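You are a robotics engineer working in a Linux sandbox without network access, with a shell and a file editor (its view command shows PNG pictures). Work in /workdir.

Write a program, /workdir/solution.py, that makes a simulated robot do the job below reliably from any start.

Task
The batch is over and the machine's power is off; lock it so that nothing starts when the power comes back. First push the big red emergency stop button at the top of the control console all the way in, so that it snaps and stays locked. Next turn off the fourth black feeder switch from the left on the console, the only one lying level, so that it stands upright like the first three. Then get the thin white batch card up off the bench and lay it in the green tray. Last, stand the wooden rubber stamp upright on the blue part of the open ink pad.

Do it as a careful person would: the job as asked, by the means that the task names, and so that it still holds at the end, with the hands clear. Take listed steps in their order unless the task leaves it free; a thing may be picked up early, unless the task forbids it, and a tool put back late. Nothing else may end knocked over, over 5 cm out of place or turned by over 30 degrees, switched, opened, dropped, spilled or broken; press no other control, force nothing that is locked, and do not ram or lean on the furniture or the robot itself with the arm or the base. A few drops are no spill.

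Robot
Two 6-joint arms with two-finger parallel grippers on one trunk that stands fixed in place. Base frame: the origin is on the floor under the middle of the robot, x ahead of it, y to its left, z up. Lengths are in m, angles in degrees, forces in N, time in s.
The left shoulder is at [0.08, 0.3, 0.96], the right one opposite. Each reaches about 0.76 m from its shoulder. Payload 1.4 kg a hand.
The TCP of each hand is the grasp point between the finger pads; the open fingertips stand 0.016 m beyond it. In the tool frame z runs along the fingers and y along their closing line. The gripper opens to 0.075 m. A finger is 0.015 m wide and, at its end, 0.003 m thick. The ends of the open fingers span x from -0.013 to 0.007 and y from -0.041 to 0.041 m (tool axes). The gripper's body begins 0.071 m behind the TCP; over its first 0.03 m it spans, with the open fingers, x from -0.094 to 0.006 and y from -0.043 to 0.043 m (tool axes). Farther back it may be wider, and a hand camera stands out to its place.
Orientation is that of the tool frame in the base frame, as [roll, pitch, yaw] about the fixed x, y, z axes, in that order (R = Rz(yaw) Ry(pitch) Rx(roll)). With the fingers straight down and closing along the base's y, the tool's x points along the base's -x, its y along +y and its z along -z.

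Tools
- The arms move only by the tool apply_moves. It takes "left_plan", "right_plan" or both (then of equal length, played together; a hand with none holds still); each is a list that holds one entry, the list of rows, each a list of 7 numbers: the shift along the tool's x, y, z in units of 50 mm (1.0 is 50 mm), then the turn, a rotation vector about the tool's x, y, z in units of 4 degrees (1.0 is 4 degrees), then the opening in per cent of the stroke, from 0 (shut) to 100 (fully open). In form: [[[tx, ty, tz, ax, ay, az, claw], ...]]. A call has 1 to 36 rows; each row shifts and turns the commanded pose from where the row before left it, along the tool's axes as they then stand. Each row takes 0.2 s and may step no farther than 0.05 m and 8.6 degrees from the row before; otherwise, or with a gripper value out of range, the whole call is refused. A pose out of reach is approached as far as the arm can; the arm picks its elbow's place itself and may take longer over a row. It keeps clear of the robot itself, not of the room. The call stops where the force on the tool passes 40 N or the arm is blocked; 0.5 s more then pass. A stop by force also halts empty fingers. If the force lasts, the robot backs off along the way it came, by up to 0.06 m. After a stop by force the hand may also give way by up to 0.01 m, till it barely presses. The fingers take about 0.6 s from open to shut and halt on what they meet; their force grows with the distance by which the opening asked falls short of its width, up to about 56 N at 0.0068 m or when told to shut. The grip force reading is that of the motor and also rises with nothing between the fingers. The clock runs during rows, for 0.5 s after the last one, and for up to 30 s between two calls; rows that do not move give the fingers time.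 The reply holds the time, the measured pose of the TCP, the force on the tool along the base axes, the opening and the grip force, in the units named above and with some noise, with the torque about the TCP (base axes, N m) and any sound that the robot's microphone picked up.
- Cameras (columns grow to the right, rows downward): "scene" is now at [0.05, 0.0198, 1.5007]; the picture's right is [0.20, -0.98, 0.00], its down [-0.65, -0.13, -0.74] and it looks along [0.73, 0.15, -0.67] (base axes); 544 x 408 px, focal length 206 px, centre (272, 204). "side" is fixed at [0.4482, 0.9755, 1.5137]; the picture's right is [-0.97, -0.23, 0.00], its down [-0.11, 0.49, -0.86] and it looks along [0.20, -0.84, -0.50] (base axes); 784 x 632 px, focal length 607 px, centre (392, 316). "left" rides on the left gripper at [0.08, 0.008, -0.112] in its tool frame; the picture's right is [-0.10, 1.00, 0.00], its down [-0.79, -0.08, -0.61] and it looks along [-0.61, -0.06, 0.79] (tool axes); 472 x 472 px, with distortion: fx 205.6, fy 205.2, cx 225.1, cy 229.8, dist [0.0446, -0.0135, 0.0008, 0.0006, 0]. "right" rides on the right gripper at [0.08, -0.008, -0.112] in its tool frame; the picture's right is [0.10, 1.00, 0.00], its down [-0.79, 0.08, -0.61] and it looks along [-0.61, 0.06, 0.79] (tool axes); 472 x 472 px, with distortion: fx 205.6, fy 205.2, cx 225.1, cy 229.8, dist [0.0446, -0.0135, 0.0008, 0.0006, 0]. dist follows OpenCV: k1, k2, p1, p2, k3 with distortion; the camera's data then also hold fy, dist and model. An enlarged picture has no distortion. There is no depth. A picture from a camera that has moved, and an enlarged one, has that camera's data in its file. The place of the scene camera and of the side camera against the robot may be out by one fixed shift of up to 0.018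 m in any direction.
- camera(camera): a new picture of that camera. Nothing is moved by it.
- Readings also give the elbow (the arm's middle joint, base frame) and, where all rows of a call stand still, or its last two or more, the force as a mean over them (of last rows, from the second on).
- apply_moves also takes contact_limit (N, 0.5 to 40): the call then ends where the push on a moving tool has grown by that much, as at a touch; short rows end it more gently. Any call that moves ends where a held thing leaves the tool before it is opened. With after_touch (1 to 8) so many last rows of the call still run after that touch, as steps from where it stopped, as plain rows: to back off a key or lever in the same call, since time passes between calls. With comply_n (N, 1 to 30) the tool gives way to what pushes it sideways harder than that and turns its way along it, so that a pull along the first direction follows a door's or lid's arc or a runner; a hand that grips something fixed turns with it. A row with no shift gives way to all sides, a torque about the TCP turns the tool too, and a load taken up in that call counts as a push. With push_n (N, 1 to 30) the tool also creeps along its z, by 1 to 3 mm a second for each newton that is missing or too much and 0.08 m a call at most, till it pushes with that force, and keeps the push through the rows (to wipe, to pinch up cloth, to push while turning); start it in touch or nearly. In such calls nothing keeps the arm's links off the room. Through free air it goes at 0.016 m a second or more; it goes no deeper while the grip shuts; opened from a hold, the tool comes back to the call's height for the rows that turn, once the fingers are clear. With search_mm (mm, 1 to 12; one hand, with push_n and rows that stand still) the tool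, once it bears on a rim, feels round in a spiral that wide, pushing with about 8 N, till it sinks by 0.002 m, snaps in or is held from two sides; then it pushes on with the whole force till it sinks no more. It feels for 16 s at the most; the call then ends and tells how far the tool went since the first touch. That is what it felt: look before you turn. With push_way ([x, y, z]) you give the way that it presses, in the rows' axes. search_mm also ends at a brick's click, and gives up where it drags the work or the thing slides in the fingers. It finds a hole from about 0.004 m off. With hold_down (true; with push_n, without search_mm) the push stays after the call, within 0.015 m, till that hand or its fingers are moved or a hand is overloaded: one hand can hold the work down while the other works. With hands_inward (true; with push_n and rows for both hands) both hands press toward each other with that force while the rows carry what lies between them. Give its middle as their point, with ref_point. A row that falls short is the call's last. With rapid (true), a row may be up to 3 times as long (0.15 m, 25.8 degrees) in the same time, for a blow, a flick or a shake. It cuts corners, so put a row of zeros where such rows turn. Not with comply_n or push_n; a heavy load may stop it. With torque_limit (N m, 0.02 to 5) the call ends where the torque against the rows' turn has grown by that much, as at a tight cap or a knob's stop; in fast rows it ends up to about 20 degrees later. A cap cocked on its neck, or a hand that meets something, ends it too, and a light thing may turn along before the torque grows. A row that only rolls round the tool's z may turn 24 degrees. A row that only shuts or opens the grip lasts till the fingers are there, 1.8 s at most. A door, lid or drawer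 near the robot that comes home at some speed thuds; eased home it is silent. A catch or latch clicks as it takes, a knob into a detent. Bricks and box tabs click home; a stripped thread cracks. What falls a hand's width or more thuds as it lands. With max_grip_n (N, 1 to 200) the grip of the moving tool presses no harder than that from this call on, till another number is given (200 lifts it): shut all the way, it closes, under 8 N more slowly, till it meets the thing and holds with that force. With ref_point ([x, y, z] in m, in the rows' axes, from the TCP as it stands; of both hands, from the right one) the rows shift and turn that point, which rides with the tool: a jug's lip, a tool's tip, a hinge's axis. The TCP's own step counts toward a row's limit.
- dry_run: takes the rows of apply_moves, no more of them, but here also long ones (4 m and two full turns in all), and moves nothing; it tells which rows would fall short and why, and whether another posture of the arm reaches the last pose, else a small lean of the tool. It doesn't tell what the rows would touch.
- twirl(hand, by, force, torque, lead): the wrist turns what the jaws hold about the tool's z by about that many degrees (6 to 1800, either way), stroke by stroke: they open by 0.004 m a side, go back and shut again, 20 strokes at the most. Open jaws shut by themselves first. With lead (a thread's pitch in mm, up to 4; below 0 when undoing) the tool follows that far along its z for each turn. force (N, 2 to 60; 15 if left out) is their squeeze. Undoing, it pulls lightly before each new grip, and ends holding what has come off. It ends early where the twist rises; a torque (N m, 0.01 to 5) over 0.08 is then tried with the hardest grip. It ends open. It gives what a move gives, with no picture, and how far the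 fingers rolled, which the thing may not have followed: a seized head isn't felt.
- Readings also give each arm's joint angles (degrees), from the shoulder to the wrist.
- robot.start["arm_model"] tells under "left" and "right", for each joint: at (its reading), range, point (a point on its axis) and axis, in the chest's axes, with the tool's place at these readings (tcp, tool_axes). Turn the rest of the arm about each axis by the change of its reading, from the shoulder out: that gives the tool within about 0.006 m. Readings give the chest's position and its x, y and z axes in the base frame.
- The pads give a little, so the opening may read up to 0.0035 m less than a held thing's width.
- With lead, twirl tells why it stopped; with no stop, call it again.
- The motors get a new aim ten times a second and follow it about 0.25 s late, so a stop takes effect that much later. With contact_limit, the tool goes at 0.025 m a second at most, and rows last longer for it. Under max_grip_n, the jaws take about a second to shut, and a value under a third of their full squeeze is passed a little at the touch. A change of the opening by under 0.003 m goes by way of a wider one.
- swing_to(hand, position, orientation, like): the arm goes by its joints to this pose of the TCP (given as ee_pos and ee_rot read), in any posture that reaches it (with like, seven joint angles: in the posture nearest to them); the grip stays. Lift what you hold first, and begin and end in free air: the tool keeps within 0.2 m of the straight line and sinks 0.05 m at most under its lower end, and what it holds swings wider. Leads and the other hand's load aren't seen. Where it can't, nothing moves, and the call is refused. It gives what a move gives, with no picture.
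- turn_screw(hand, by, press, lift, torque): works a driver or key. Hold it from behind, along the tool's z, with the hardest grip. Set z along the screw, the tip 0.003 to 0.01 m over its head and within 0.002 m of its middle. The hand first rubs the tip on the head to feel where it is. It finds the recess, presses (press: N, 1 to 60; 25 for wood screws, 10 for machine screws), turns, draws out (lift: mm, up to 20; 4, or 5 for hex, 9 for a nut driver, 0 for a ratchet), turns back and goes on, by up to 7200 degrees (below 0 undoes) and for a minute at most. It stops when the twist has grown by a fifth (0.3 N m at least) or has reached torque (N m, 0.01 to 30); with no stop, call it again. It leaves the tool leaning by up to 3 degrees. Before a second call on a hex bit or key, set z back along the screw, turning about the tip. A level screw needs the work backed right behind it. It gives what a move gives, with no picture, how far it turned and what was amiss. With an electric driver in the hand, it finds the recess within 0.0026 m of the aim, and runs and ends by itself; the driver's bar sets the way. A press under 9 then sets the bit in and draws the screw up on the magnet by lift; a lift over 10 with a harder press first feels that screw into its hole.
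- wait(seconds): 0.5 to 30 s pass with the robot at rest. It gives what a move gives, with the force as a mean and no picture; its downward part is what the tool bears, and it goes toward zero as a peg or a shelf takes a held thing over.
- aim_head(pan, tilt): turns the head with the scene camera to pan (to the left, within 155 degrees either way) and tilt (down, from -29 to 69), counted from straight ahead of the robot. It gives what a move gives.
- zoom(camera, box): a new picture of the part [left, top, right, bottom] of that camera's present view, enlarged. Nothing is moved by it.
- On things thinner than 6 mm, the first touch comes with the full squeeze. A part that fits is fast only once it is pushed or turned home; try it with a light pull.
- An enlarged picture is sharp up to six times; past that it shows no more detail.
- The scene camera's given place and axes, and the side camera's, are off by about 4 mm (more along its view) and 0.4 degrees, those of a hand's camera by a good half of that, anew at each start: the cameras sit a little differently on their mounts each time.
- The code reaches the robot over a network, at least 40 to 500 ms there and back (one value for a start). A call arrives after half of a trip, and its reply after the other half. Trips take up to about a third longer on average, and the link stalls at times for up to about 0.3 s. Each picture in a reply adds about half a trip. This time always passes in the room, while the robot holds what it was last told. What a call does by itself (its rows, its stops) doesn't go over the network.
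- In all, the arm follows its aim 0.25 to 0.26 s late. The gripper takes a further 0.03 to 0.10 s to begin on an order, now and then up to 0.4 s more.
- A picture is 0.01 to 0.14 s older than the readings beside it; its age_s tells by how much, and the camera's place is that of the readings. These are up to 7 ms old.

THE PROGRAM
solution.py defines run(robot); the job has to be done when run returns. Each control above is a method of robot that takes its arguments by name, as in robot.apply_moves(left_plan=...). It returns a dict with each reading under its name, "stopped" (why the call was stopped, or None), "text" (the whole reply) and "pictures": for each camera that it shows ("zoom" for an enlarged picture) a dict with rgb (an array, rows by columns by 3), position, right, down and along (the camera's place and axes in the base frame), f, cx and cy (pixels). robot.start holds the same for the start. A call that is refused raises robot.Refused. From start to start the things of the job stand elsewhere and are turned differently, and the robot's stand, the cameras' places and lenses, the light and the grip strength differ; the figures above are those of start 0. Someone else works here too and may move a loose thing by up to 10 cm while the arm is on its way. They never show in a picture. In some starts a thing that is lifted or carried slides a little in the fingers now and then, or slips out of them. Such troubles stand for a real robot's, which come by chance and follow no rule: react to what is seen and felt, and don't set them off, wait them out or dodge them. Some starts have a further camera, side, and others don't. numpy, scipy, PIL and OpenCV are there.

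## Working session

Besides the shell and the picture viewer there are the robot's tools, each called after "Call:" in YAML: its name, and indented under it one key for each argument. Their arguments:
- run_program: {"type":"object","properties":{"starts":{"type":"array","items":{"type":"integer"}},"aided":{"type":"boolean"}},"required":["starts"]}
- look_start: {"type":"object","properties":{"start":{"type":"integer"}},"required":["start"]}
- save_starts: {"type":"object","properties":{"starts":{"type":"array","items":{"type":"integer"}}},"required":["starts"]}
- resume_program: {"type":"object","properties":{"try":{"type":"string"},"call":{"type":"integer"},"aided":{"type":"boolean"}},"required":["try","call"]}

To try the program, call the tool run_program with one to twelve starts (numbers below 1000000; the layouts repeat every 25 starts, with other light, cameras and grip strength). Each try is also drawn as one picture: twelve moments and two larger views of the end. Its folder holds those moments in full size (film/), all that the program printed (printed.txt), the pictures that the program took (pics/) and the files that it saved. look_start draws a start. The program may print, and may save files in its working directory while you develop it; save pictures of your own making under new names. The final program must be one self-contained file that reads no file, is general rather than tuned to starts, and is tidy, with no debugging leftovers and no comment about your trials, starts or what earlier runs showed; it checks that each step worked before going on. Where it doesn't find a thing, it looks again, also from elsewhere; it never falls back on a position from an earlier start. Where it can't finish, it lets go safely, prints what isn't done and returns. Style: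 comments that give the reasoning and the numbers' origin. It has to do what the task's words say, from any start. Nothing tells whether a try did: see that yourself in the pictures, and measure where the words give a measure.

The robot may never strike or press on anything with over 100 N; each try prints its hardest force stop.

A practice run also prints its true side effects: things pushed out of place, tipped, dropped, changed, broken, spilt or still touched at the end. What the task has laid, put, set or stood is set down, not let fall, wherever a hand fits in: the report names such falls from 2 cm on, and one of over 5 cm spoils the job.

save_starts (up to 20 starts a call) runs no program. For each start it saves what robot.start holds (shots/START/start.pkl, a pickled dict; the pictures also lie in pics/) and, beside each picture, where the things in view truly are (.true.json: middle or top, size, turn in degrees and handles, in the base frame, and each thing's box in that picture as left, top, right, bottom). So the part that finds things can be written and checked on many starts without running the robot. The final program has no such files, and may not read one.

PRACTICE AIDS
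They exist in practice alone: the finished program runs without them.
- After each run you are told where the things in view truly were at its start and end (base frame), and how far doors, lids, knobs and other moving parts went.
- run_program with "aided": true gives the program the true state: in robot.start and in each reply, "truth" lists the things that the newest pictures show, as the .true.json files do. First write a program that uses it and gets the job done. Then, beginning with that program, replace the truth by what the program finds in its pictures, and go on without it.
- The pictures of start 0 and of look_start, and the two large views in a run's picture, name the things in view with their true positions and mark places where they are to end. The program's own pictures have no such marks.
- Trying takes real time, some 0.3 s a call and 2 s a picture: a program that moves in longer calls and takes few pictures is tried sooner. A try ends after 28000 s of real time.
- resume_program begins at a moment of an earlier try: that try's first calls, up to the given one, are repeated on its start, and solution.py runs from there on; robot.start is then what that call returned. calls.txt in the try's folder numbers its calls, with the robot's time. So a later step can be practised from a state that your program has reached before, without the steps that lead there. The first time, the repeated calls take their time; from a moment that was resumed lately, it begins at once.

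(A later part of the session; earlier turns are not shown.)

```bash
cd /workdir && cat src/e_room.py
```

```text
# ---------------------------------------------------------------------------- the room

# What is fixed, as boxes (x, y, z ranges) in the console's frame.
FIXTURES = [
    ((BENCH_FRONT, 0.6), (-2.0, BENCH_LEFT), (BENCH_Z - 0.04, BENCH_Z)),  # bench top
    ((-0.5, 0.6), (-2.0, BENCH_LEFT), (-1.2, -0.363)),  # drawers with their handles
    ((-0.025, 0.3), (-0.085, 0.34), (BENCH_Z, 0.07)),  # console with its knobs
    ((-0.045, 0), (-0.021, 0.021), (-0.021, 0.021)),  # emergency stop
    ((-0.085, 0.3), (-0.55, -0.115), (BENCH_Z, -0.215)),  # feet of the press and the tester
    ((-0.04, 0.3), (-0.55, -0.115), (BENCH_Z, 0.02)),  # their columns
    ((-0.235, 0.3), (-2.0, -0.57), (BENCH_Z, -0.27)),  # scale
    ((-0.24, 0.3), (-2.0, -0.78), (BENCH_Z, -0.23)),  # bins
]
# The robot's own crossbeam and mast (base frame), as far out as dry_run keeps the arms off them.
TRUNK = [(Pose(), ((-0.08, 0.18), (-0.46, 0.46), (0.7, 0.86))),
         (Pose(), ((-0.09, -0.008), (-0.04, 0.04), (0.7, 1.6)))]
WORK_AREA = np.array([-0.26, -0.14, BENCH_Z])  # the middle of the free bench
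# Boxes round the loose things, in their own frames. The pad's lid lies open toward its y.
BULK = {
    "card": [],
    "tray": [((-0.0865, 0.0865), (-0.063, 0.063), (0, TRAY_HEIGHT))],
    "pad": [((-0.055, 0.055), (-0.036, 0.108), (0, 0.016))],
    "stamp": [((-0.031, 0.031), (-0.016, 0.016), (0, 0.02)),
              ((-0.015, 0.015), (-0.015, 0.015), (0, 0.078))],
}


def is_upright(pose):
    return pose.R[2, 2] > 0.5


def distances(points, boxes):
    """Least distance of each point from boxes given as (frame, ranges); below 0 inside."""
    least = np.full(points.shape[:-1], np.inf)
    for frame, ranges in boxes:
        ranges = np.array(ranges)
        out = np.abs(frame.local(points) - ranges.mean(1)) - np.ptp(ranges, axis=1) / 2
        distance = np.linalg.norm(np.maximum(out, 0), axis=-1) + np.minimum(out.max(-1), 0)
        least = np.minimum(least, distance)
    return least


class Room:
    """Where things are, in the head camera's world, and how the arms get round them."""

    def __init__(self, robot):
        self.robot = robot
        self.arms = [Arm(robot, "left"), Arm(robot, "right")]
        self.levelling = np.eye(3)  # corrects the head camera's tilt on its mount
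        self.console = None
        self.things, self.missing = {}, []
        self.pressed, self.switch_turn = 0.0, 90.0

    @property
    def bench(self):
        return self.console.p[2] + BENCH_Z

    def other(self, arm):
        return self.arms[arm is self.arms[0]]

    def inset(self, point):
        """How far a point lies in from the bench's front edge."""
        return self.console.local(point)[0] - BENCH_FRONT

    # ---- looking with the head

    def head_view(self, box=None):
        view = View(picture(self.robot, "scene", box))
        view.pose = Pose(view.pose.p, view.pose.R @ self.levelling)
        for arm in self.arms:
            centres, radii = arm.balls(arm.joints, arm.width, arm.load)
            for centre, radius in zip(centres[0], radii):
                view.hide(centre + BALL * (1.15 * radius + 0.003))
        return view

    def clear_view(self):
        for arm in self.arms:
            self.park(arm)
        return self.head_view()

    def aim_head(self, point):
        pan, tilt = self.facing(point)
        self.robot.aim_head(pan=float(pan), tilt=float(np.clip(tilt, 20, 65)))

    def facing(self, point):
        to_point = point - self.robot.start["pictures"]["scene"]["position"]
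        return heading(to_point), -heading([np.hypot(*to_point[:2]), to_point[2]])

    @staticmethod
    def frame(view, points):
        """The box of a picture that holds the points, enlarged by five times at the most."""
        pixels = view.project(points)
        size = np.array([view.width, view.height])
        part = np.clip((np.ptp(pixels, axis=0) / size).max(), 0.2, 0.98) * size
        corner = np.clip((pixels.min(0) + pixels.max(0) - part) / 2, 0, size - part)
        return [*corner, *(corner + part)]

    def find_console(self):
        for pan in (None, 0, 45, -45, 90, -90):
            if pan is not None:
                self.robot.aim_head(pan=pan, tilt=35)
            view = self.head_view()
            score, guess = best_by_marks(view, consoles_anywhere(view), 5)
            if score < 5:
                continue
            # Aimed between the console and the free bench, the camera takes in the whole job.
            self.aim_head(guess(WORK_AREA + [0.04, 0.11, 0]))
            near = self.head_view(self.frame(self.head_view(), guess(PANEL)))
            _, start = best_by_marks(near, consoles_near(near, guess), 12)
            fit = Fit(near, console_parts(0, 90), start, guess, spread(0.1, (0.5, 0.5, 20)),
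                      (14, 10, 7, 4, 3, 3))
            if fit.agree > 0.6 and fit.count > 150:
                # The console stands upright, so any lean that it shows is the camera's.
                upright = Rotation.align_vectors([UP], [fit.pose.R[:, 2]])[0].as_matrix()
                self.levelling = near.pose.R.T @ upright @ near.pose.R
                self.console = Pose(near.pose.p + upright @ (fit.pose.p - near.pose.p),
                                    upright @ fit.pose.R)
                return
        raise Trouble("the console was not found")

    def on_bench(self, places):
        """Whether loose things can be there: in front of the machines and short of the bins."""
        x, y, _ = np.moveaxis(self.console.local(places), -1, 0)
        return (x > BENCH_FRONT - 0.01) & (x < -0.03) & (y > -0.65) & (y < BENCH_LEFT)

    def unmasked(self, kind, view):
        """The view, with the stamp masked out where it stands in front of another thing."""
        if kind != "stamp" and "stamp" in self.lying_about():
            for _, points, _ in PARTS["stamp"]:
                view.hide(self.things["stamp"](points))
        return view

    def locate_at_rest(self, rest, kind, wide, enlarge, place, radius, sigma):
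        """Seek a thing round a place in a picture, and fit it in an enlarged one; or None."""
        barred, body = [], np.vstack([points for _, points, _ in PARTS[kind]])
        two_way = kind != "card" and rest is STANDING  # these look the same turned half round
        turns = np.arange(0, 180, 10) if two_way else np.arange(0, 360, 6)

        def stances(place):
            return [Pose(place, rz(turn)) * rest for turn in turns]

        def allowed(places):
            far = [np.linalg.norm(places - p, axis=-1) > 0.04 for p in barred]
            return np.all([self.on_bench(places)] + far, axis=0)

        for _ in range(3):
            score, rough = search(wide, kind, stances(place), radius, allowed)
            if score < 0.18:
                break
            barred.append(rough.p)
            margin = 0.02 + 0.04 * np.linalg.norm(rough.p - wide.pose.p)
            near = self.unmasked(kind, enlarge(self.frame(wide, padded(rough(body), margin))))
            score, guess = search(near, kind, stances(rough.p - rest.p), 0.04, self.on_bench)
            if score > 0.25:
                fit = Fit(near, PARTS[kind], guess, guess, sigma)
                # Shadows and edges of the bench match up to half of the colourless card.
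                if fit.agree > (0.6 if kind == "card" else 0.5) and fit.count > 20:
                    return fit
        return None

    def locate(self, kind, *where):
        """The same, but a stamp that does not quite match may have toppled."""
        fit = self.locate_at_rest(STANDING, kind, *where)
        if kind == "stamp" and (fit is None or fit.agree < 0.9):
            toppled = self.locate_at_rest(TOPPLED, kind, *where)
            if toppled and (fit is None or toppled.agree > fit.agree + 0.05):
                return toppled
        return fit

    def at_rest(self, kind, seen, view):
        """The nearest pose in which a thing rests on the bench or, the stamp, on the pad."""
        pose = Pose([*seen.p[:2], self.bench], rz(seen.yaw))
        if not is_upright(seen):
            return pose * TOPPLED
        if kind == "stamp" and "pad" in self.things:
            ray = seen.p - view.pose.p
            raised = seen.p + ray * (self.bench + PAD_TOP - seen.p[2]) / ray[2]
            if (np.abs(self.things["pad"].local(raised)[:2]) < PAD + 0.005).all():
                return Pose(raised, pose.R)
        return pose

    def note(self, kind, fit):
        """Remember the place of a thing that has been found anew."""
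        pose, view = self.at_rest(kind, fit.pose, fit.view), fit.view
        if kind == "pad":
            # The blue part looks the same both ways round; the dark lid tells which it is.
            lid = box((-0.03, 0, 0.03), (0.05, 0.07, 0.09), [0.005])
            sides = [view.project(pose(lid * [1, side, 1])) for side in (1, -1)]
            dark = [np.where(view.shows(pixels), sample(view.share("dark"), pixels[None])[0], 0.3)
                    for pixels in sides]
            if dark[1].mean() > dark[0].mean():
                pose = pose * Pose(R=rz(180))
        self.things[kind] = pose
        return pose

    def spot(self, kind, view):
        """Find a thing anywhere on the bench in a picture of the head camera; or None."""
        fit = self.locate(kind, view, self.head_view, self.console(WORK_AREA), 0.55,
                          spread((0.03, 0.03, 0.001), (0.2, 0.2, 30)))
        return fit and self.note(kind, fit)

    def survey(self):
        """Find the loose things anew: any of them may have been moved."""
        view = self.clear_view()
        self.missing = [kind for kind in BULK if not self.spot(kind, view)]

    def require(self, *kinds):
        """Look again for what the survey has missed: with the head turned, then from the hands."""
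        for kind in set(kinds) & set(self.missing):
            for aside in (0.3, -0.3, 0):
                self.aim_head(self.console(WORK_AREA + [0, aside, 0]))
                if kind in self.missing and self.spot(kind, self.head_view()):
                    self.missing.remove(kind)
            if kind in self.missing:
                if not any(self.scan(arm, kind) for arm in self.arms):
                    raise Trouble(f"the {kind} was not found")
                self.missing.remove(kind)

    # ---- looking with a hand

    def sight_console(self, arm):
        """Calibrate the arm on the console; says whether its camera made that out."""
        view = arm.view()
        distance = np.linalg.norm(self.console(PANEL.mean(0)) - view.pose.p)
        if distance > 0.33:  # from there on the panel fills less than half of the picture
            view = arm.view(self.frame(view, padded(self.console(PANEL), 0.1 * distance)))
        _, start = best_by_marks(view, consoles_near(view, self.console), 12)
        fit = Fit(view, console_parts(self.pressed, self.switch_turn), start or self.console,
                  self.console, spread(0.03, 4))
        if fit.agree < 0.65 or fit.count < 50:
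            return False
        arm.learn(fit, self.console, spread(0.0005, 0.2))
        return True

    def look_from(self, arm, pose):
        """Take a hand to a viewpoint, if that is free; says whether it got there."""
        try:
            self.choose("that viewpoint", lambda arm: self.rate(arm, [pose]), [arm])
            self.take(arm, pose, arm.opening)
        except Trouble:
            return False
        return True

    def calibrate(self, arm):
        """Show the console to a hand from well above the bench."""
        self.park(self.other(arm))
        to_panel = self.console(PANEL.mean(0)) - arm.base
        reach, height, pitch = combinations((0.4, 0.35, 0.3), (0.2, 0.26), (95, 105))
        places = arm.base + reach[:, None] * rz(heading(to_panel))[:, 0]
        places[:, 2] = self.bench + height
        poses = Pose(places, rz(heading(to_panel)) @ ry(pitch))
        for i in np.argsort(-self.rate(arm, [poses]), kind="stable")[:3]:
            if self.look_from(arm, poses[i]) and self.sight_console(arm):
                return

    def scan(self, arm, kind):
        """Seek a thing from a few places above the bench; says whether it was found."""
        self.park(self.other(arm))
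        for azimuth in (0, 30, 60, -30):
            ahead = rz(arm.side * azimuth)
            pose = Pose([*(arm.base + 0.38 * ahead[:, 0])[:2], self.bench + 0.2], ahead @ ry(125))
            if self.look_from(arm, pose):
                fit = self.locate(kind, arm.view(), arm.view, np.append(pose.p[:2], self.bench),
                                  0.35, spread((0.03, 0.03, 0.003), (1, 1, 30)))
                if fit:
                    self.note(kind, fit)
                    return True
        return False

    def glimpse(self, arm, kind):
        """A thing's fit in the hand's picture, near where it was last seen; or None."""
        before = self.things[kind]
        place = before.p if is_upright(before) else before.p - TOPPLED.p
        return self.locate(kind, arm.view(), arm.view, place, 0.13,
                           spread((0.03, 0.03, 0.012), (3, 3, 30)))

    def sight(self, arm, kind, shifted=False):
        """Measure a thing from the hand, calibrating the arm; None if it is not in view.

        Gives its pose, and whether it has left the place where it was last seen.
        """
        truly, fit = self.things[kind], self.glimpse(arm, kind)
        if fit is None:
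            return None, True
        if is_upright(fit.pose) and abs(wrap(fit.pose.yaw - truly.yaw)) > 90:
            fit.pose = fit.pose * Pose(R=rz(180))
        # The bench gives its height and level. If it has not been moved, the head camera's
        # measure also gives its place; that camera hardly sees how the small stamp is turned.
        sigma = spread((0.003, 0.003, 0.001), (0.3, 0.3, 6 if kind == "stamp" else 2))
        shifted |= is_upright(fit.pose) != is_upright(truly)
        shifted |= arm.surprise(fit, truly, sigma) > 3.5
        if shifted:
            truly = self.at_rest(kind, fit.pose, fit.view)
            sigma = spread((0.3, 0.3, 0.001), (0.3, 0.3, 60))
        self.things[kind] = self.at_rest(kind, arm.learn(fit, truly, sigma), fit.view)
        return self.things[kind], shifted

    def confirm(self, arm, kind):
        """The thing's pose as the hand sees it, provided that it still lies where it lay."""
        pose, shifted = self.sight(arm, kind)
        if shifted:
            arm.doubt += 0.3 * FIRST_DOUBT  # it may just as well be the arm that is off
            raise Trouble(f"the {arm.name} hand does not find the {kind} where it was")
        return pose

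    def find_again(self, arm, kind):
        """With a load in the hand, check where it is to go; says whether that is unmoved."""
        pose, shifted = self.sight(arm, kind)
        if pose is None and self.spot(kind, self.head_view()) is None:
            raise Trouble(f"the {kind} is out of sight")
        return not shifted

    # ---- keeping clear

    def lying_about(self):
        return [kind for kind in self.things if all(arm.holds != kind for arm in self.arms)]

    def loose_boxes(self, skip=()):
        return [(self.things[kind], ranges) for kind in self.lying_about()
                if kind not in skip for ranges in BULK[kind]]

    def clearance(self, arm, q, width=None, load=None, skip=(), touching=False, also=()):
        """For each posture, the least gap to the room and the rest of the robot.

        With touching, the fingers' last 45 mm are left out.
        """
        hand = arm.opening if width is None else width, arm.load if load is None else load
        centres, radii = arm.balls(q, *hand)
        fixtures = [(self.console, ranges) for ranges in FIXTURES]
        gaps = distances(centres, fixtures + self.loose_boxes(skip) + list(also)) - radii
        if touching:
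            gaps[:, :4] = np.inf
        as_read = arm.balls(q - arm.errors[:6], *hand)[0] - arm.errors[6:9]
        gaps = np.minimum(gaps, distances(as_read, TRUNK) - radii)
        other = self.other(arm)
        places, sizes = other.balls(other.joints, other.width, other.load)
        feet = [a.base - UP * down for a in (other, arm) for down in (0, 0.05, 0.1)]
        places, sizes = np.vstack([places[0], feet]), np.append(sizes, [0.055] * 6)
        apart = np.linalg.norm(centres[:, :, None] - places, axis=-1) - sizes - radii[:, None]
        apart[:, -5:, -3:] = np.inf  # the upper arm and forearm start at their own foot
        return np.minimum(gaps, apart.min(2)).min(1)

    def rate(self, arm, poses, **options):
        """How well an arm takes all these poses, for each of their stack: 0 to 2, or -inf."""
        q = np.array([np.atleast_2d(arm.solve(pose)) for pose in poses])
        leeway = arm.leeway(q).min(0)
        gap = np.zeros(len(leeway))
        reached = leeway > 3
        if reached.any():
            gap[reached] = np.min([self.clearance(arm, each[reached], **options) for each in q], 0)
        rating = np.minimum(leeway / 15, 1) + np.minimum(gap / 0.025, 1)
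        for posture in arm.tried:  # a second attempt had better differ from the first
            rating -= 0.5 * (np.abs(q - posture).max(-1) < 10).any(0)
        return np.where(gap > 0.003, rating, -np.inf)

    def choose(self, what, rating_of, arms=None):
        """The arm and the number of the option that are rated best."""
        arms = arms or self.arms
        ratings = np.array([rating_of(arm) for arm in arms])
        if not np.isfinite(ratings).any():
            raise Trouble(f"no clear way to {what}")
        which, option = np.unravel_index(np.argmax(ratings), ratings.shape)
        return arms[which], option

    def keeps_clear(self, arm, ends, margin):
        """A test for postures on a way. Its ends may be close to things; the rest may not."""
        end_gaps, end_places = self.clearance(arm, ends), arm.chain(ends)[4]

        def clear(q):
            away = np.linalg.norm(arm.chain(q)[4][:, None] - end_places, axis=-1)
            needed = np.minimum(margin, (end_gaps - 0.003 + 0.2 * away).min(1))
            return self.clearance(arm, q) >= needed

        return clear

    def route(self, arm, goal, margin):
        """Postures through which the arm gets clear to the goal: a lazily checked road map."""
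        start = arm.joints
        ends = np.array([start, goal])
        clear = self.keeps_clear(arm, ends, margin)
        nodes = []
        for end in ends:
            pose = arm.forward(end)
            nodes += [arm.backward(pose.shifted(up * UP - back * pose.R[:, 2]))
                      for up in (0, 0.05, 0.1, 0.16) for back in (0, 0.05, 0.1) if up or back]
            nodes += [[end[0], -15, 100, bend, *end[4:]] for bend in (0, 45)]
        chance = np.random.default_rng(0)
        nodes += list(start + chance.random((120, 1)) * (goal - start)
                      + chance.normal(0, 22, (120, 6)) - [0, 15, 10, 0, 0, 0])
        nodes = np.array(nodes)[arm.leeway(nodes) > 4]
        nodes = np.vstack([ends, nodes[clear(nodes)]])
        cost = 10 + np.linalg.norm((nodes[:, None] - nodes) * [1, 1, 1, 0.6, 0.6, 0.4], axis=-1)
        checked = set()
        for _ in range(1500):
            length, previous = dijkstra(cost, indices=0, return_predecessors=True)
            if not np.isfinite(length[1]):
                break
            way = [1]
            while way[0] != 0:
                way.insert(0, previous[way[0]])
            for i, j in set(zip(way, way[1:])) - checked:
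                count = int(np.abs(nodes[i] - nodes[j]).max() / 2) + 2
                if clear(np.linspace(nodes[i], nodes[j], count)).all():
                    checked.add((i, j))
                else:
                    cost[i, j] = cost[j, i] = np.inf
                    break
            else:
                return list(nodes[way[1:]])
        raise Trouble(f"no clear way for the {arm.name} arm")

    def travel(self, arm, goal, speed=1.0):
        """Take the arm to a pose or posture. The margin covers an arm not yet calibrated."""
        arm.renew_aim()
        q = arm.solve(goal) if isinstance(goal, Pose) else goal
        if arm.leeway(q) < 0:
            raise Trouble(f"the {arm.name} arm cannot reach there")
        for margin in (0.05, 0.03, 0.015):
            try:
                corners = self.route(arm, q, margin)
                break
            except Trouble:
                if margin == 0.015:
                    raise
        arm.sweep(corners, speed)

    def carry(self, arm, goal):
        """Carry a thing low and over the bench, where a slip does the least harm."""
        start, inward = arm.pose, self.console.R[:, 0]
        overhang = max(0, 0.06 - self.inset(start(arm.load[:, :3].mean(0))))
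        for height in max(start.p[2], goal.p[2]) + np.arange(0, 0.15, 0.02):
            corners = [start, start.shifted((height - start.p[2]) * UP + overhang * inward),
                       goal.shifted((height - goal.p[2]) * UP), goal]
            path = np.array([arm.solve(pose) for a, b in zip(corners, corners[1:])
                             for pose in between(a, b, 0.012, 4)])
            if arm.leeway(path).min() > 2 and np.abs(np.diff(path, axis=0)).max() < 15:
                if self.keeps_clear(arm, path[[0, -1]], 0.02)(path).all():
                    stopped = arm.follow(path)
                    if stopped:
                        raise Trouble(f"the {arm.name} arm was stopped on its way: {stopped}")
                    return
        self.travel(arm, goal, 0.5)

    def park(self, arm):
        if np.abs(arm.joints - PARKED).max() > 10:
            self.travel(arm, PARKED)

    def take(self, arm, goal, opening):
        """Bring one arm to a pose, with the other one out of the way."""
        self.park(self.other(arm))
        arm.opening = opening
        self.travel(arm, goal)

    def set_down(self, arm, poses, opening):
        """Lower the load to the first of the poses, let go, and leave by the others."""
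        above = poses[0].shifted(0.015 * UP)
        if arm.pose.gap(above)[0] > 0.05:
            self.carry(arm, above)
        arm.move(above, step=0.006)
        arm.move(poses[0], step=0.003, free=False)
        arm.release(poses, opening)

    def let_go(self, arm):
        """Put a load back where it came from or, failing that, down where the hand is."""
        if arm.holds:
            try:
                self.set_down(arm, *arm.way_back)
            except (Trouble, self.robot.Refused) as trouble:
                print("Cannot put it back:", trouble)
        if arm.holds:
            height = (arm.pose(arm.load[:, :3])[:, 2] - arm.load[:, 3]).min() - self.bench
            arm.send(between(arm.aim, arm.aim.shifted(-height * UP), 0.004, 4), contact_limit=15)
        if arm.way_back:
            # Where the thing has got to is not known, so leave well above it.
            arm.release([], arm.way_back[1])
            arm.send(between(arm.aim, arm.aim.shifted(0.1 * UP), 0.01, 4))

    def fold_arms(self):
        """Before the room is known: up from the bench's edge, in to the shoulder, then aside."""
        for arm in self.arms:
            rise = 1.02 - arm.pose.p[2]
            if rise > 0:
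                arm.send(between(arm.aim, arm.aim.shifted(rise * UP), 0.03, 5))
            arm.renew_aim()
            arm.sweep([np.append(arm.joints[0], PARKED[1:]), PARKED])
```

```bash
cd /workdir && cat src/g_card.py src/z_run.py; cat dev/debug.py dev/env.py dev/ev.sh dev/odd.sh dev/ed.py
```

```text
# ---------------------------------------------------------------------------- the card
# It is too thin to be picked off the bench, and it must not be squeezed edge to edge. So a
# fingertip slides it over the bench's edge, and the hand pinches the overhang face to face.

CARD_INSET = 0.014  # its middle stays this far from the edge, so that it cannot tip off
PINCH_OPENING, RELEASE_OPENING = 0.024, 0.012
CARD_CORNERS = slab(CARD, [0.0])
CARD_POINTS = box(np.linspace(-1, 1, 9), np.linspace(-1, 1, 6), [0]) * [*CARD, 0]
TRAY_INSIDE = TRAY - 0.003


def tray_walls(tray):
    walls = [((-0.0865, 0.0865), (y - 0.0045, y + 0.0045)) for y in (-0.0585, 0.0585)]
    walls += [((x - 0.0015, x + 0.0015), (-0.057, 0.057)) for x in (-0.085, 0.085)]
    return [(tray, (*wall, (0, TRAY_HEIGHT))) for wall in walls]


def card_balls(held):
    """Spheres over the card as it lies in the hand."""
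    points = held(box(np.linspace(-0.054, 0.054, 5), (-0.028, 0, 0.028), [0]))
    return np.column_stack([points, np.full(len(points), 0.012)])


def card_radius(angle):
    """From the card's middle to its rim, at an angle to its long side."""
    angle = np.radians(angle)
    return 1 / np.maximum(np.abs(np.cos(angle)) / CARD[0], np.abs(np.sin(angle)) / CARD[1])


def pinch_pose(card, angle, pitch, roll, bite=0.022):
    """The fingers above and below the card, pointing at its middle and a bite in from its rim."""
    ahead = card.R @ rz(angle)
    tips = card.p - ahead[..., 0] * np.expand_dims(card_radius(angle) - bite, -1)
    return fingertips_at(tips, ahead @ ry(90 + pitch) @ rz(roll))


def lay_way(room, arm, held):
    """The flattest way to put the card in the tray, far end down: rating, pose above, pose."""
    tray, hand = room.things["tray"], held.inverse()
    turn, skew, tilt, along, across = combinations(
        (0, 180, 6, -6, 174, 186), range(-45, 46, 15), range(15, 71, 5), (-1, 0, 1), (-1, 0, 1))
    # Lying flat it keeps 9 mm from the walls; it is tilted up about its far corner or side.
    corners = Pose(R=rz(turn))(CARD_CORNERS)
    shift = np.column_stack([along, across, 0 * turn]) * np.append(
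        TRAY_INSIDE - 0.009 - corners.max(1)[:, :2], np.zeros((len(turn), 1)), 1)
    downhill = rz(turn + heading(hand.R[:, 2]) + skew)
    foot = corners[np.arange(len(turn)), apply(corners, downhill[..., 0]).argmax(1)]
    tilting = downhill @ ry(tilt) @ np.swapaxes(downhill, 1, 2)
    cards = Pose(shift + TRAY_FLOOR * UP + foot - apply(tilting, foot), tilting @ rz(turn))
    inside = (np.abs(cards(CARD_CORNERS)[..., :2]) < TRAY_INSIDE - 0.008).all((1, 2))
    possible = inside & (arm.leeway(arm.solve(tray * cards * hand)) > 3)
    cards, shift = cards[possible], shift[possible]
    balls = hand_balls(RELEASE_OPENING, arm.side)
    gaps = (distances((cards * hand)(balls[:, :3]), tray_walls(Pose())) - balls[:, 3]).min(1)
    merit = (100 * np.minimum(gaps, 0.008) - 80 * cards.p[:, 2]
             - 10 * np.linalg.norm(shift, axis=1) - 100 * (gaps < 0.001))
    best = np.argsort(-merit)[:60]
    best = best[merit[best] > -50]
    if not len(best):
        return -np.inf, None, None
    # It comes in on a slant, so that it is in the middle of the tray as it passes the rim.
    poses = tray * cards[best] * hand
    above = tray * cards[best].shifted(0.055 * UP - 1.8 * shift[best]) * hand
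    ratings = merit[best] + room.rate(arm, [poses, above], skip=["tray"], width=RELEASE_OPENING,
                                      load=NO_LOAD, touching=True)
    return ratings.max(), above[ratings.argmax()], poses[ratings.argmax()]


class Pinches:
    """The ways to pinch a card at the edge, every 10 degrees, and to turn it there by so much."""

    def __init__(self, room, card, turn=0):
        self.card, self.turn = card, turn
        square = 10 * round((room.console.yaw - card.yaw) / 10)
        self.angle, self.pitch, self.roll = combinations(
            square + np.arange(-40, 41, 10), (0, 6, 12, 18), (90, -90))
        slant = wrap(card.yaw + self.angle - room.console.yaw)
        slant = np.radians(np.minimum(np.maximum(np.abs(slant), np.abs(slant + turn)), 80))
        # The fingertips, 15 mm wide, stop 4 mm short of the bench.
        inset = room.inset(card.p)
        free = card_radius(self.angle) - (inset + 0.004) / np.cos(slant) - 0.007 * np.tan(slant)
        self.bite = np.minimum(free, 0.022)
        stations = []
        for part in {0, turn / 2, turn}:
            pose = pinch_pose(card * Pose(R=rz(part)), self.angle, self.pitch, self.roll, self.bite)
            back = pose * Pose([0, 0, -0.035])
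            stations += [pose, back, back.shifted(0.06 * UP), pose.shifted(0.06 * UP)]
        merit = np.where(self.bite > 0.011, 60 * self.bite - self.pitch / 30, -np.inf)
        self.rating = {arm: merit + room.rate(arm, stations, width=PINCH_OPENING, touching=True)
                       for arm in room.arms}


class Lays(dict):
    """Ratings of laying the card by arm, angle of the pinch and roll, worked out as needed."""

    def __init__(self, room):
        super().__init__()
        self.room = room

    def __missing__(self, key):
        arm, angle, roll = key
        self[key] = lay_way(self.room, arm, pinch_pose(Pose(), angle, 0, roll).inverse())[0]
        return self[key]

    def after(self, pinches, arm):
        """Ratings of the pinches together with the laying that follows."""
        return np.array([rating + self[arm, angle % 180, roll] if rating > 0 else -np.inf
                         for rating, angle, roll
                         in zip(pinches.rating[arm], pinches.angle, pinches.roll)])

    def prospect(self, card):
        """The best that can be done with a card that lies so; less if it must be turned first."""
        pinches = Pinches(self.room, card)
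        return max(max(self.after(pinches, arm).max(), pinches.rating[arm].max() - 3)
                   for arm in self.room.arms)


def bring_fingertip(room, start, end, **options):
    """Bring a shut hand over a point from which it can draw its tip to another: arm and axes."""
    yaw, pitch, roll = combinations(range(-90, 91, 15), (180, 170, 160, 150, 140), (0, 60, -60))
    axes = room.console.R @ rz(yaw) @ ry(pitch) @ rz(roll)
    stations = [fingertips_at(point + height * UP, axes) for point, height in
                ((start, 0.07), (start, -0.005), ((start + end) / 2, 0), (end, -0.005), (end, 0.04))]
    merit = -(180 - pitch) / 60 - np.abs(yaw) / 300 - np.abs(roll) / 200
    arm, i = room.choose("the card", lambda arm: merit + room.rate(arm, stations, width=0,
                                                                   touching=True, **options))
    room.take(arm, stations[0][i], 0.0)
    return arm, axes[i]


def draw(arm, axes, start, end, go_on=lambda: True):
    """Press the fingertips down at one point, draw them to another, and lift them."""
    # The arm is a spring: aiming 12 mm too low presses with about 7 N, and the hand then
    # trails by some 18 mm. Drawn faster than 15 mm a second, it slips on the card.
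    aim, goal = (fingertips_at(point - 0.012 * UP, axes) for point in (start, end))
    way = (end - start) / np.linalg.norm(end - start)
    arm.line(aim.shifted(0.027 * UP))
    arm.line(aim, step=0.005, free=False)
    for _ in range(3 if go_on() else 0):
        rest = (goal.p - arm.pose.p) * [1, 1, 0]
        if rest @ way < 0.002 or (aim.p + rest - goal.p) @ way > 0.04:
            break
        arm.line(aim.shifted(rest), step=0.003, start=aim, free=False)
        aim = aim.shifted(rest)
    arm.line(arm.pose.shifted(0.03 * UP), step=0.008, start=aim)


def slide_card(room, lays):
    """Press a fingertip on the card and draw it to the edge. It does not turn on the way."""
    console, card = room.console, room.things["card"]
    inward = console.R[:, 0]
    loose = room.loose_boxes()
    options = []
    for aside in (0, -0.04, 0.04, -0.08, 0.08, -0.12, 0.12):
        place = console([BENCH_FRONT + CARD_INSET, console.local(card.p)[1] + aside, BENCH_Z])
        way = Pose(np.linspace(card.p, place, 12), card.R)
        gaps = distances(way(CARD_POINTS) + 0.002 * UP, loose).min(1)
        if gaps.min() >= min(0.008, gaps[0] - 0.001) and console.local(place)[1] < BENCH_LEFT - 0.06:
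            merit = lays.prospect(way[-1]) + 50 * min(gaps[3:].min(), 0.025) - 4 * abs(aside)
            options.append((merit, place))
    merit, place = max(options, key=lambda option: option[0], default=(-np.inf, None))
    if merit == -np.inf:
        raise Trouble("the card has no free way to the bench's edge")

    behind = 0.02 * inward  # pressing behind the card's middle, the tip stays on the bench
    arm, axes = bring_fingertip(room, card.p + behind, place + behind)
    card = room.confirm(arm, "card")
    arm.line(fingertips_at(card.p + behind + 0.025 * UP, axes))
    card = room.confirm(arm, "card")

    def unmoved():
        """Had it been shifted under the finger, the same draw could take it off the bench."""
        fit = room.glimpse(arm, "card")
        return fit is None or np.linalg.norm((fit.pose.p - card.p)[:2]) < 0.012

    for _ in range(4):
        draw(arm, axes, card.p + behind, place + behind, unmoved)
        room.things["card"] = Pose([*(arm.pose(FINGERTIP) - behind)[:2], room.bench], card.R)
        card, _ = room.sight(arm, "card", shifted=True)
        if card is None or room.inset(card.p) < CARD_INSET + 0.003:
            return
        if room.inset(card.p) > CARD_INSET + 0.03:
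            raise Trouble("the card has not followed the fingertip")
        place = card.p + (CARD_INSET - room.inset(card.p)) * inward


def pinch_card(room, arm, pinches, i):
    """Take the card and raise its near end; gives its pose in the hand."""
    angle, pitch, roll, bite = (values[i] for values in
                                (pinches.angle, pinches.pitch, pinches.roll, pinches.bite))
    behind = Pose([0, 0, -0.035])
    pose = pinch_pose(pinches.card, angle, pitch, roll, bite)
    room.take(arm, (pose * behind).shifted(0.06 * UP), PINCH_OPENING)
    card = room.confirm(arm, "card")
    card = card * Pose(R=rz(180 * round(wrap(card.yaw - pinches.card.yaw) / 180)))
    pose = pinch_pose(card, angle, pitch, roll, bite)
    arm.line(pose * behind)
    arm.settle(pose * behind)
    arm.move(pose, step=0.004, start=pose * behind)
    arm.expect(pose)
    # Tilt it about its far end to match the fingers, so that they do not bend it.
    held = pinch_pose(card, angle, 0, roll, bite).inverse() * card
    far = (CARD_CORNERS @ rz(angle)[:, 0]).max()
    hinge = card * Pose(R=rz(angle)) * Pose([far, 0, 0])
    raised = hinge * Pose(R=ry(pitch)) * hinge.inverse() * card * held.inverse()
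    if pitch:
        arm.line(raised, step=0.004, start=pose)
    arm.grip(0, max_grip_n=40)
    arm.holds, arm.load = "card", card_balls(held)
    arm.way_back = [raised, pose, pose * behind, (pose * behind).shifted(0.04 * UP)], PINCH_OPENING
    return held


def best_turn(room, lays):
    """The turn at the edge after which the card is best laid: rating, arm, pinches, number."""
    card, loose = room.things["card"], room.loose_boxes()
    best = (-np.inf, None, None, None)
    for turn in (20, -20, 35, -35, 50, -50, 65, -65):
        sweep = card * Pose(R=rz(np.linspace(0, turn, 8)))
        if distances(sweep(CARD_POINTS) + 0.008 * UP, loose).min() > 0.004:
            pinches, outcome = Pinches(room, card, turn), lays.prospect(sweep[-1])
            for arm, ratings in pinches.rating.items():
                rating = min(ratings.max(), 2) - 2 + outcome - abs(turn) / 200
                if rating > best[0]:
                    best = (rating, arm, pinches, ratings.argmax())
    return best


def turn_card(room, arm, pinches, i):
    """Turn the card about its middle and leave it at the edge, to be taken another way."""
    pinch_card(room, arm, pinches, i)
    middle = room.things["card"].p
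    poses, opening = arm.way_back
    spin = Pose(middle, rz(np.linspace(0, pinches.turn, 20))) * Pose(-middle)
    arm.follow(arm.solve((spin * poses[0]).shifted(0.01 * UP)))
    room.set_down(arm, [spin[-1] * pose for pose in poses], opening)


def lay_card(room, arm, pinches, i):
    held = pinch_card(room, arm, pinches, i)
    arm.tried.append(arm.joints)
    arm.move(arm.pose.shifted(0.02 * UP), step=0.005)
    for _ in range(3):
        tray = room.things["tray"]
        rating, above, pose = lay_way(room, arm, held)
        if rating == -np.inf:
            raise Trouble("the card cannot be laid in the tray as it is held")
        room.carry(arm, above)
        if room.find_again(arm, "tray"):
            break
    else:
        raise Trouble("the tray does not stay in its place")
    above, pose = (room.things["tray"] * tray.inverse() * each for each in (above, pose))
    # If the card has slid in the fingers it may come down on the rim; then try beside that.
    for back, aside in ((0, 0), (0.015, 0), (0.008, 0.014), (0.008, -0.014), (-0.012, 0), (0.01, 0)):
        offset = rz(heading(pose.R[:, 2])) @ [-back, aside, 0]
        arm.move(above.shifted(offset), step=0.008)
        arm.move(pose.shifted(offset), step=0.004, free=False)
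        if arm.pose.p[2] < pose.p[2] + 0.014:
            break
    pose = pose.shifted(offset)
    slid_out = pose * Pose([0, 0, -0.035])
    arm.release([pose, slid_out, slid_out.shifted(0.04 * UP)], RELEASE_OPENING)


def tray_view(room):
    """An enlarged picture of what shows in the tray's opening, and where in it there is paper."""
    opening = room.things["tray"](slab(TRAY_INSIDE - 0.002, [TRAY_HEIGHT]))
    view = room.head_view(room.frame(room.clear_view(), padded(opening, 0.04)))
    paper = view.share("paper") > 0.6
    view.hidden |= ~view.covered(opening)
    paper &= ~view.hidden
    # The card fills half of the opening, less what the near wall hides.
    return view, paper if paper.sum() > 0.15 * (~view.hidden).sum() else None


def card_is_laid(room):
    room.survey()
    room.require("tray")
    tray = room.things["tray"]
    view, paper = tray_view(room)
    if paper is None:
        return False
    stances = [tray * Pose(TRAY_FLOOR * UP, rz(turn)) for turn in range(0, 180, 6)]
    _, guess = search(view, "laid card", stances, 0.05, room.on_bench)
    fit = Fit(view, PARTS["laid card"], guess, guess, spread((0.02, 0.02, 0.001), (0.3, 0.3, 20)))
    corners = tray.local(fit.pose(CARD_CORNERS))[:, :2]
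    return fit.agree > 0.7 and (np.abs(corners) < TRAY_INSIDE + 0.004).all()


def flatten_card(room, view, paper):
    """Draw a card that leans in the tray off the wall; it lies off the middle toward that."""
    tray = room.things["tray"]
    ray = view.ray(np.argwhere(paper).mean(0)[::-1])
    seen = view.pose.p + ray * (tray.p[2] + TRAY_HEIGHT / 2 - view.pose.p[2]) / ray[2]
    toward = (seen - tray.p) * [1, 1, 0]
    toward /= np.linalg.norm(toward)
    start, end = (tray.p + 0.009 * UP + along * toward for along in (0.01, -0.016))
    arm, axes = bring_fingertip(room, start, end, skip=["tray"], also=tray_walls(tray))
    shift = room.confirm(arm, "tray").p - tray.p
    draw(arm, axes, start + shift, end + shift)
    arm.line(arm.pose.shifted(0.04 * UP))


def move_card(room):
    """Do what brings the card nearer to the tray from where it now lies."""
    view, paper = tray_view(room)
    if paper is not None:
        return flatten_card(room, view, paper)
    room.require("card")
    card, lays = room.things["card"], Lays(room)
    pinches = Pinches(room, card)
    direct = {arm: lays.after(pinches, arm) for arm in room.arms}
    arm = max(room.arms, key=lambda arm: direct[arm].max())
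    rating = direct[arm].max()
    if rating < 2.5 and room.inset(card.p) > CARD_INSET + 0.006:
        return slide_card(room, lays)
    turned, *turning = best_turn(room, lays) if rating < 1.5 else [-np.inf]
    if turned > rating + 0.5:
        return turn_card(room, *turning)
    if rating == -np.inf:
        return slide_card(room, lays)
    return lay_card(room, arm, pinches, direct[arm].argmax())


# ---------------------------------------------------------------------------- the job

# Name, test, action and the most actions; the card takes up to three even without mishap.
STEPS = [("push the emergency stop in", stop_is_in, push_stop, 4),
         ("turn the feeder switch off", switch_is_off, turn_switch, 4),
         ("lay the card in the tray", card_is_laid, move_card, 14),
         ("stand the stamp on the ink pad", stamp_is_on_pad, move_stamp, 8)]


def work_at(room, is_done, act, most):
    """Act until the pictures show the step done; says whether they do."""
    for tries in range(most + 1):
        try:
            if is_done(room):
                return True
            if tries < most:
                act(room)
        except (Trouble, room.robot.Refused) as trouble:
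            print("Looking again:", trouble)
            for arm in room.arms:
                arm.tried.append(arm.joints)
                room.let_go(arm)
    return False


def run(robot):
    room, done = Room(robot), {name: False for name, *_ in STEPS}
    try:
        room.fold_arms()
        room.find_console()
        room.survey()
        for arm in room.arms:
            room.calibrate(arm)
        # The second round makes sure that no later step has undone an earlier one.
        for name, *step in STEPS * 2:
            done[name] = work_at(room, *step)
            if not done[name]:
                break
    except (Trouble, robot.Refused) as trouble:
        print("Cannot go on:", trouble)
    undone = [name for name in done if not done[name]]
    print("Not done: " + "; ".join(undone) if undone else "All four steps are done.")


# ======== development only: tracing ========
import pickle as _pickle, time as _time
np.set_printoptions(precision=4, suppress=True, linewidth=200)
_trace = open('trace.txt', 'w')
_views = []; _moves = []
def T(*a): print(*a, file=_trace, flush=True)
def _wrap_read():
    old = Arm.send
    def send(self, aims, **o):
        import sys
        f = sys._getframe(1); names = []
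        while f and len(names) < 4:
            if f.f_code.co_name not in ('send', 'follow', 'run', '<module>'): names.append(f.f_code.co_name)
            f = f.f_back
        r = old(self, aims, **o)
        extra = [l[:400] for l in self.reply['text'].split('\n') if not l.startswith(('t:', 'left_', 'right_', 'chest', 'head', 'left joints allow', 'right joints allow', 'truth', 'stops so far'))]
        T('%6.1f' % self.reply['t'], self.name[0], '<'.join(names[:3]), len(aims), 'p', self.pose.p, 'lag', ((aims[-1].p - self.reading.p) * 1000).round(0), 'F', self.force.round(0), 'tq', self.reply[self.name + '_torque'], 'w', self.width, self.reply[self.name + '_finger_force'], o or '', extra or '')
        return r
    Arm.send = send
    oldl = Arm.learn
    def learn(self, fit, truly, sigma):
        before = self.pose; r = oldl(self, fit, truly, sigma); d = self.pose.minus(before); e = r.minus(truly)
        T('   learn agree %.2f n %d' % (fit.agree, fit.count), 'tool moved', (d[:3] * 1000).round(1), np.degrees(d[3:]).round(1), 'left', (e[:3] * 1000).round(1), np.degrees(e[3:]).round(1), 'err', self.errors[:6].round(1), (self.errors[6:] * 1000).round(0))
        return r
    Arm.learn = learn
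    oldsu = Arm.surprise
    def surprise(self, fit, truly, sigma):
        r = oldsu(self, fit, truly, sigma); d = fit.pose.minus(truly); T('   surprise %.1f' % r, (d[:3] * 1000).round(1), np.degrees(d[3:]).round(1)); return r
    Arm.surprise = surprise
    oldn = Room.note
    def note(self, kind, *a, **k):
        r = oldn(self, kind, *a, **k); c = self.console.inverse() * r
        T('   note', kind, r.p, round(r.yaw), 'console frame', c.p[:2], round(c.yaw), '' if is_upright(r) else 'TOPPLED'); return r
    Room.note = note
    oldsi = Room.sight
    def sight(self, arm, kind, *a, **k):
        r = oldsi(self, arm, kind, *a, **k)
        T('   sight', kind, r[0] and (r[0].p, round(r[0].yaw), '' if is_upright(r[0]) else 'TOPPLED'), r[1]); return r
    Room.sight = sight
    oldgl = Room.glimpse
    def glimpse(self, arm, kind):
        import sys
        r = oldgl(self, arm, kind)
        if sys._getframe(1).f_code.co_name == 'unmoved': T('   == touch', r and ((r.pose.p - self.things[kind].p) * 1000).round(1))
        return r
    Room.glimpse = glimpse
    olds = search
    def s2(view, kind, *a):
        r = olds(view, kind, *a); T('   search', kind, 'f %d' % view.f[0], 'score %.2f' % r[0], r[1] and r[1].p, r[1] and round(r[1].yaw)); return r
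    globals()['search'] = s2
    oldf = Fit.__init__
    def finit(self, view, parts, *a, **k):
        oldf(self, view, parts, *a, **k)
        T('   fit #%d' % len(_views), parts[0][0], 'agree %.2f n %d' % (self.agree, self.count))
        im = view.rgb.copy(); im[view.hidden] = im[view.hidden] // 2 + np.array([0, 0, 60], np.uint8)
        if len(self.part) >= 12:
            for u, c in zip(view.project(self.pose(self.local)), self.close): cv2.circle(im, tuple(int(x) for x in np.round(u)), 1, (255, 0, 255) if c else (255, 255, 0), -1)
        cv2.imwrite('fit%02d.jpg' % len(_views), im[..., ::-1]); _views.append(0)
    Fit.__init__ = finit
    oldb = Room.choose
    def b2(self, what, rating_of, arms=None):
        got = {}
        def f(arm): got[arm.name] = np.asarray(rating_of(arm)); return got[arm.name]
        try: r = oldb(self, what, f, arms)
        finally: T('   choose', what, {k: (int(np.isfinite(v).sum()), len(v), round(float(v.max()), 2) if len(v) else None) for k, v in got.items()})
        return r
    Room.choose = b2
    oldfo = Arm.follow
    def follow(self, path, free=True, **o):
        q0 = self.read_joints.copy(); d0 = self.droop.copy(); r = oldfo(self, path, free, **o)
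        _moves.append((self.name, free, r, q0, np.asarray(path)[-1] - self.errors[:6], self.backward(self.aim), self.read_joints.copy(), self.way.copy(), d0, self.aim_known)); _pickle.dump(_moves, open('moves.pkl', 'wb'))
        return r
    Arm.follow = follow
    oldp = Arm.press
    def press(self, force, ahead):
        return oldp(self, force, ahead); q = self.read_joints
        J = np.array([self.forward(q + 1e-3 * e).minus(self.forward(q)) for e in np.eye(6)]) / np.radians(1e-3)
        T('   press', force.round(0), 'jlag', (self.backward(self.aim) - q).round(2), 'tau', (-J @ np.r_[self.force, self.reply[self.name + '_torque']]).round(2), 'q', q.round(0)); return r
    Arm.press = press
    oldt = Trouble.__init__
    def tinit(self, *a): T('!! Trouble', *a); oldt(self, *a)
    Trouble.__init__ = tinit
_wrap_read()
def _wrap_more():
    g = globals()
    def w(name, show):
        old = g[name]
        def f(*a, **k):
            r = old(*a, **k); T('   ==', name, show(r, *a)); return r
        g[name] = f
    w('flatten_card', lambda r, *a: '')
    oldfa = Room.find_again
    def fa(self, arm, kind):
        r = oldfa(self, arm, kind)
        tr = {t['name'] + ('_top' if 'top' in t else ''): t for t in self.robot.camera(camera='scene').get('truth', []) + self.robot.camera(camera=arm.name).get('truth', [])} if 'truth' in self.robot.start else {}
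        if kind == 'tray' and 'index card' in tr and 'passed tray' in tr:
            est = arm.pose(arm.load[:, :3].mean(0)); t = self.things['tray']; c = tr['index card']; ax = arm.pose.R @ (arm.load[-1, :3] - arm.load[2, :3])
            err = (np.array(c['centre']) - tr['passed tray']['centre'] + [0, 0, 0.02]) - (est - t.p)
            T('   == card err (tool)', (err @ arm.pose.R * 1000).round(1), 'world', (err * 1000).round(1), 'yaw', round(wrap(c['yaw'] - heading(ax), 180)))
        return r
    Room.find_again = fa
    w('stamp_in_hand', lambda r, arm, held: r and ((r.minus(held)[:3] * 1000).round(1), np.degrees(r.minus(held)[3:]).round(1)))
    w('best_turn', lambda r, *a: (r[0], r[2] and r[2].turn))
    w('stamp_move', lambda r, *a: (r and (r[0].name, r[1].R[:, 2].round(2), r[2].p, round(r[2].yaw), is_upright(r[2])), len(a[2])))
    oldlw = lay_way
    def lw(room, arm, held):
        r = oldlw(room, arm, held)
        if len(arm.load) and r[1] is not None:
            c = room.things['tray'].inverse() * r[2] * held; T('   == lay %.2f' % r[0], 'card', (c.p * 1000).round(0), 'tilt %.0f' % np.degrees(np.arccos(abs(c.R[2, 2]))), 'goal', r[2].p)
        return r
    g['lay_way'] = lw
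    oldpc = pinch_card
    def pc(room, arm, P, i):
        T('   == pinch', arm.name, 'angle', P.angle[i], 'pitch', P.pitch[i], 'roll', P.roll[i], 'bite', P.bite[i].round(3), 'turn', P.turn, 'inset %.3f' % room.inset(P.card.p), 'rating %.2f' % P.rating[arm][i]); return oldpc(room, arm, P, i)
    g['pinch_card'] = pc
    olds = Room.set_down
    def sd(self, arm, poses, opening):
        T('   == set_down', poses[0].p, 'tool z', poses[0].R[:, 2]); return olds(self, arm, poses, opening)
    Room.set_down = sd
_wrap_more()
def TRUTH(room, label, names=('index card',), zoom=None):
    r = room.robot.camera(camera='scene')
    for t in r.get('truth', []):
        if t['name'] in names: T('   TRUTH', label, {k: v for k, v in t.items() if k in ('name', 'centre', 'size', 'yaw', 'tilt', 'foot_top_z', 'top')})
def SHOT(room, label, point, size=0.13, cams=('scene', 'side')):
    for cam in cams:
        try:
            p = room.robot.start['pictures'].get(cam)
            if p is None: continue
            if cam == 'scene': p = picture(room.robot, cam)
            v = View(p); z = picture(room.robot, cam, Room.frame(v, point + size * BALL))
            cv2.imwrite('s_%s_%s.jpg' % (label, cam), np.asarray(z['rgb'])[..., ::-1])
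        except room.robot.Refused as e: T('refused', e)
def HANDSHOT(arm, label):
    cv2.imwrite('s_%s_hand.jpg' % label, arm.view().rgb[..., ::-1])
import sys,glob,json,pickle,os
src=''.join(open(f).read() for f in sorted(glob.glob('/workdir/src/*.py')))
exec(compile(src,'src','exec'))
np.set_printoptions(precision=4,suppress=True,linewidth=170)
from PIL import Image
def load(path):
    d=json.load(open(path.replace('.png','.json')));d['rgb']=np.array(Image.open(path).convert('RGB'));return d
def true(s):
    T={}
    for f in glob.glob(f'/workdir/shots/{s%25}/pics/*.true.json'):
        for t in json.load(open(f))['things']:
            T[t['name']+('_top' if 'top' in t else '')]=t
    e=T['emergency stop'];n=np.array(e['axis']);n=n/np.linalg.norm(n)
    o={'console':Pose(np.array(e['centre'])+0.03*n,rz(np.degrees(np.arctan2(n[1],n[0]))))}
    for k,name in (('card','index card'),('tray','passed tray'),('stamp','rubber stamp'),('pad','ink pad_top')):
        t=T[name];c=t.get('centre',t.get('top'));o[k]=Pose([c[0],c[1],0.88],rz(t['yaw']))
    return o
def rect(v,pose,x0,x1,y0,y1,res,z=0):
    X,Y=np.meshgrid(np.arange(x0,x1,res*np.sign(x1-x0)),np.arange(y0,y1,res*np.sign(y1-y0)))
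    P=np.stack([X,Y,np.full(X.shape,z)],-1)
    uv=v.project(pose(P)).astype(np.float32)
    return cv2.remap(v.rgb,uv[...,0],uv[...,1],cv2.INTER_CUBIC)
def save(im,f='/workdir/pics/m.png'): cv2.imwrite(f,im[...,::-1])
def grid(ims,cols):
    h=max(i.shape[0] for i in ims);w=max(i.shape[1] for i in ims)
    W=np.zeros((h*((len(ims)+cols-1)//cols),w*cols,3),np.uint8)
    for k,i in enumerate(ims): W[k//cols*h:k//cols*h+i.shape[0],k%cols*w:k%cols*w+i.shape[1]]=i
    return W
def logs(pats=('005','006')):
    for p in pats:
        for f in sorted(glob.glob(f'/workdir/runs/{p}_*/log.pkl')):
            yield int(f.split('start')[1].split('/')[0].split('_')[0]),pickle.load(open(f,'rb'))
class Fake:
    def __init__(s,start): s.start=pickle.load(open(f'/workdir/shots/{start%25}/start.pkl','rb'))
def fake_room(s):
    room=Room(Fake(s));t=true(s);room.console=t.pop('console');room.things=t
    for a in room.arms: a.read_joints=PARKED.copy()
    return room
#!/bin/bash
# events only
cd /workdir
grep -h -e '==' -e '!!' -e 'stopped' -e 'choose' -e thud $1/trace.txt | grep -v -e 'choose the em' -e 'choose the fe' | sed "s/ p \[.*\] w / w /; s/  */ /g; s/np.float64//g" | head -${2:-30} | cut -c1-${3:-200}
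#!/bin/bash
# anomalies only
for d in "$@"; do
 grep -h -e '!!' -e 'stopped' -e thud -e 'best_turn' -e flatten -e slid -e 'heard: [^c]' $d/trace.txt | grep -v -e '<slide_card' -e 'slide_card<' | sed "s/ p \[.*\] w / w /; s/  */ /g; s/np.float64//g; s|^|$(basename $d | sed s/.*start//): |" | cut -c1-${W:-150}
done
def sub(f,a,b):
    f='/workdir/src/'+[x for x in __import__('os').listdir('/workdir/src') if x.startswith(f)][0]
    s=open(f).read(); assert s.count(a)==1,(f,a,s.count(a)); open(f,'w').write(s.replace(a,b))
def cut(f,a,b,new):
    f='/workdir/src/'+[x for x in __import__('os').listdir('/workdir/src') if x.startswith(f)][0]
    s=open(f).read(); i=s.index(a); j=s.index(b,i+1) if b else len(s); open(f,'w').write(s[:i]+new+s[j:])
```

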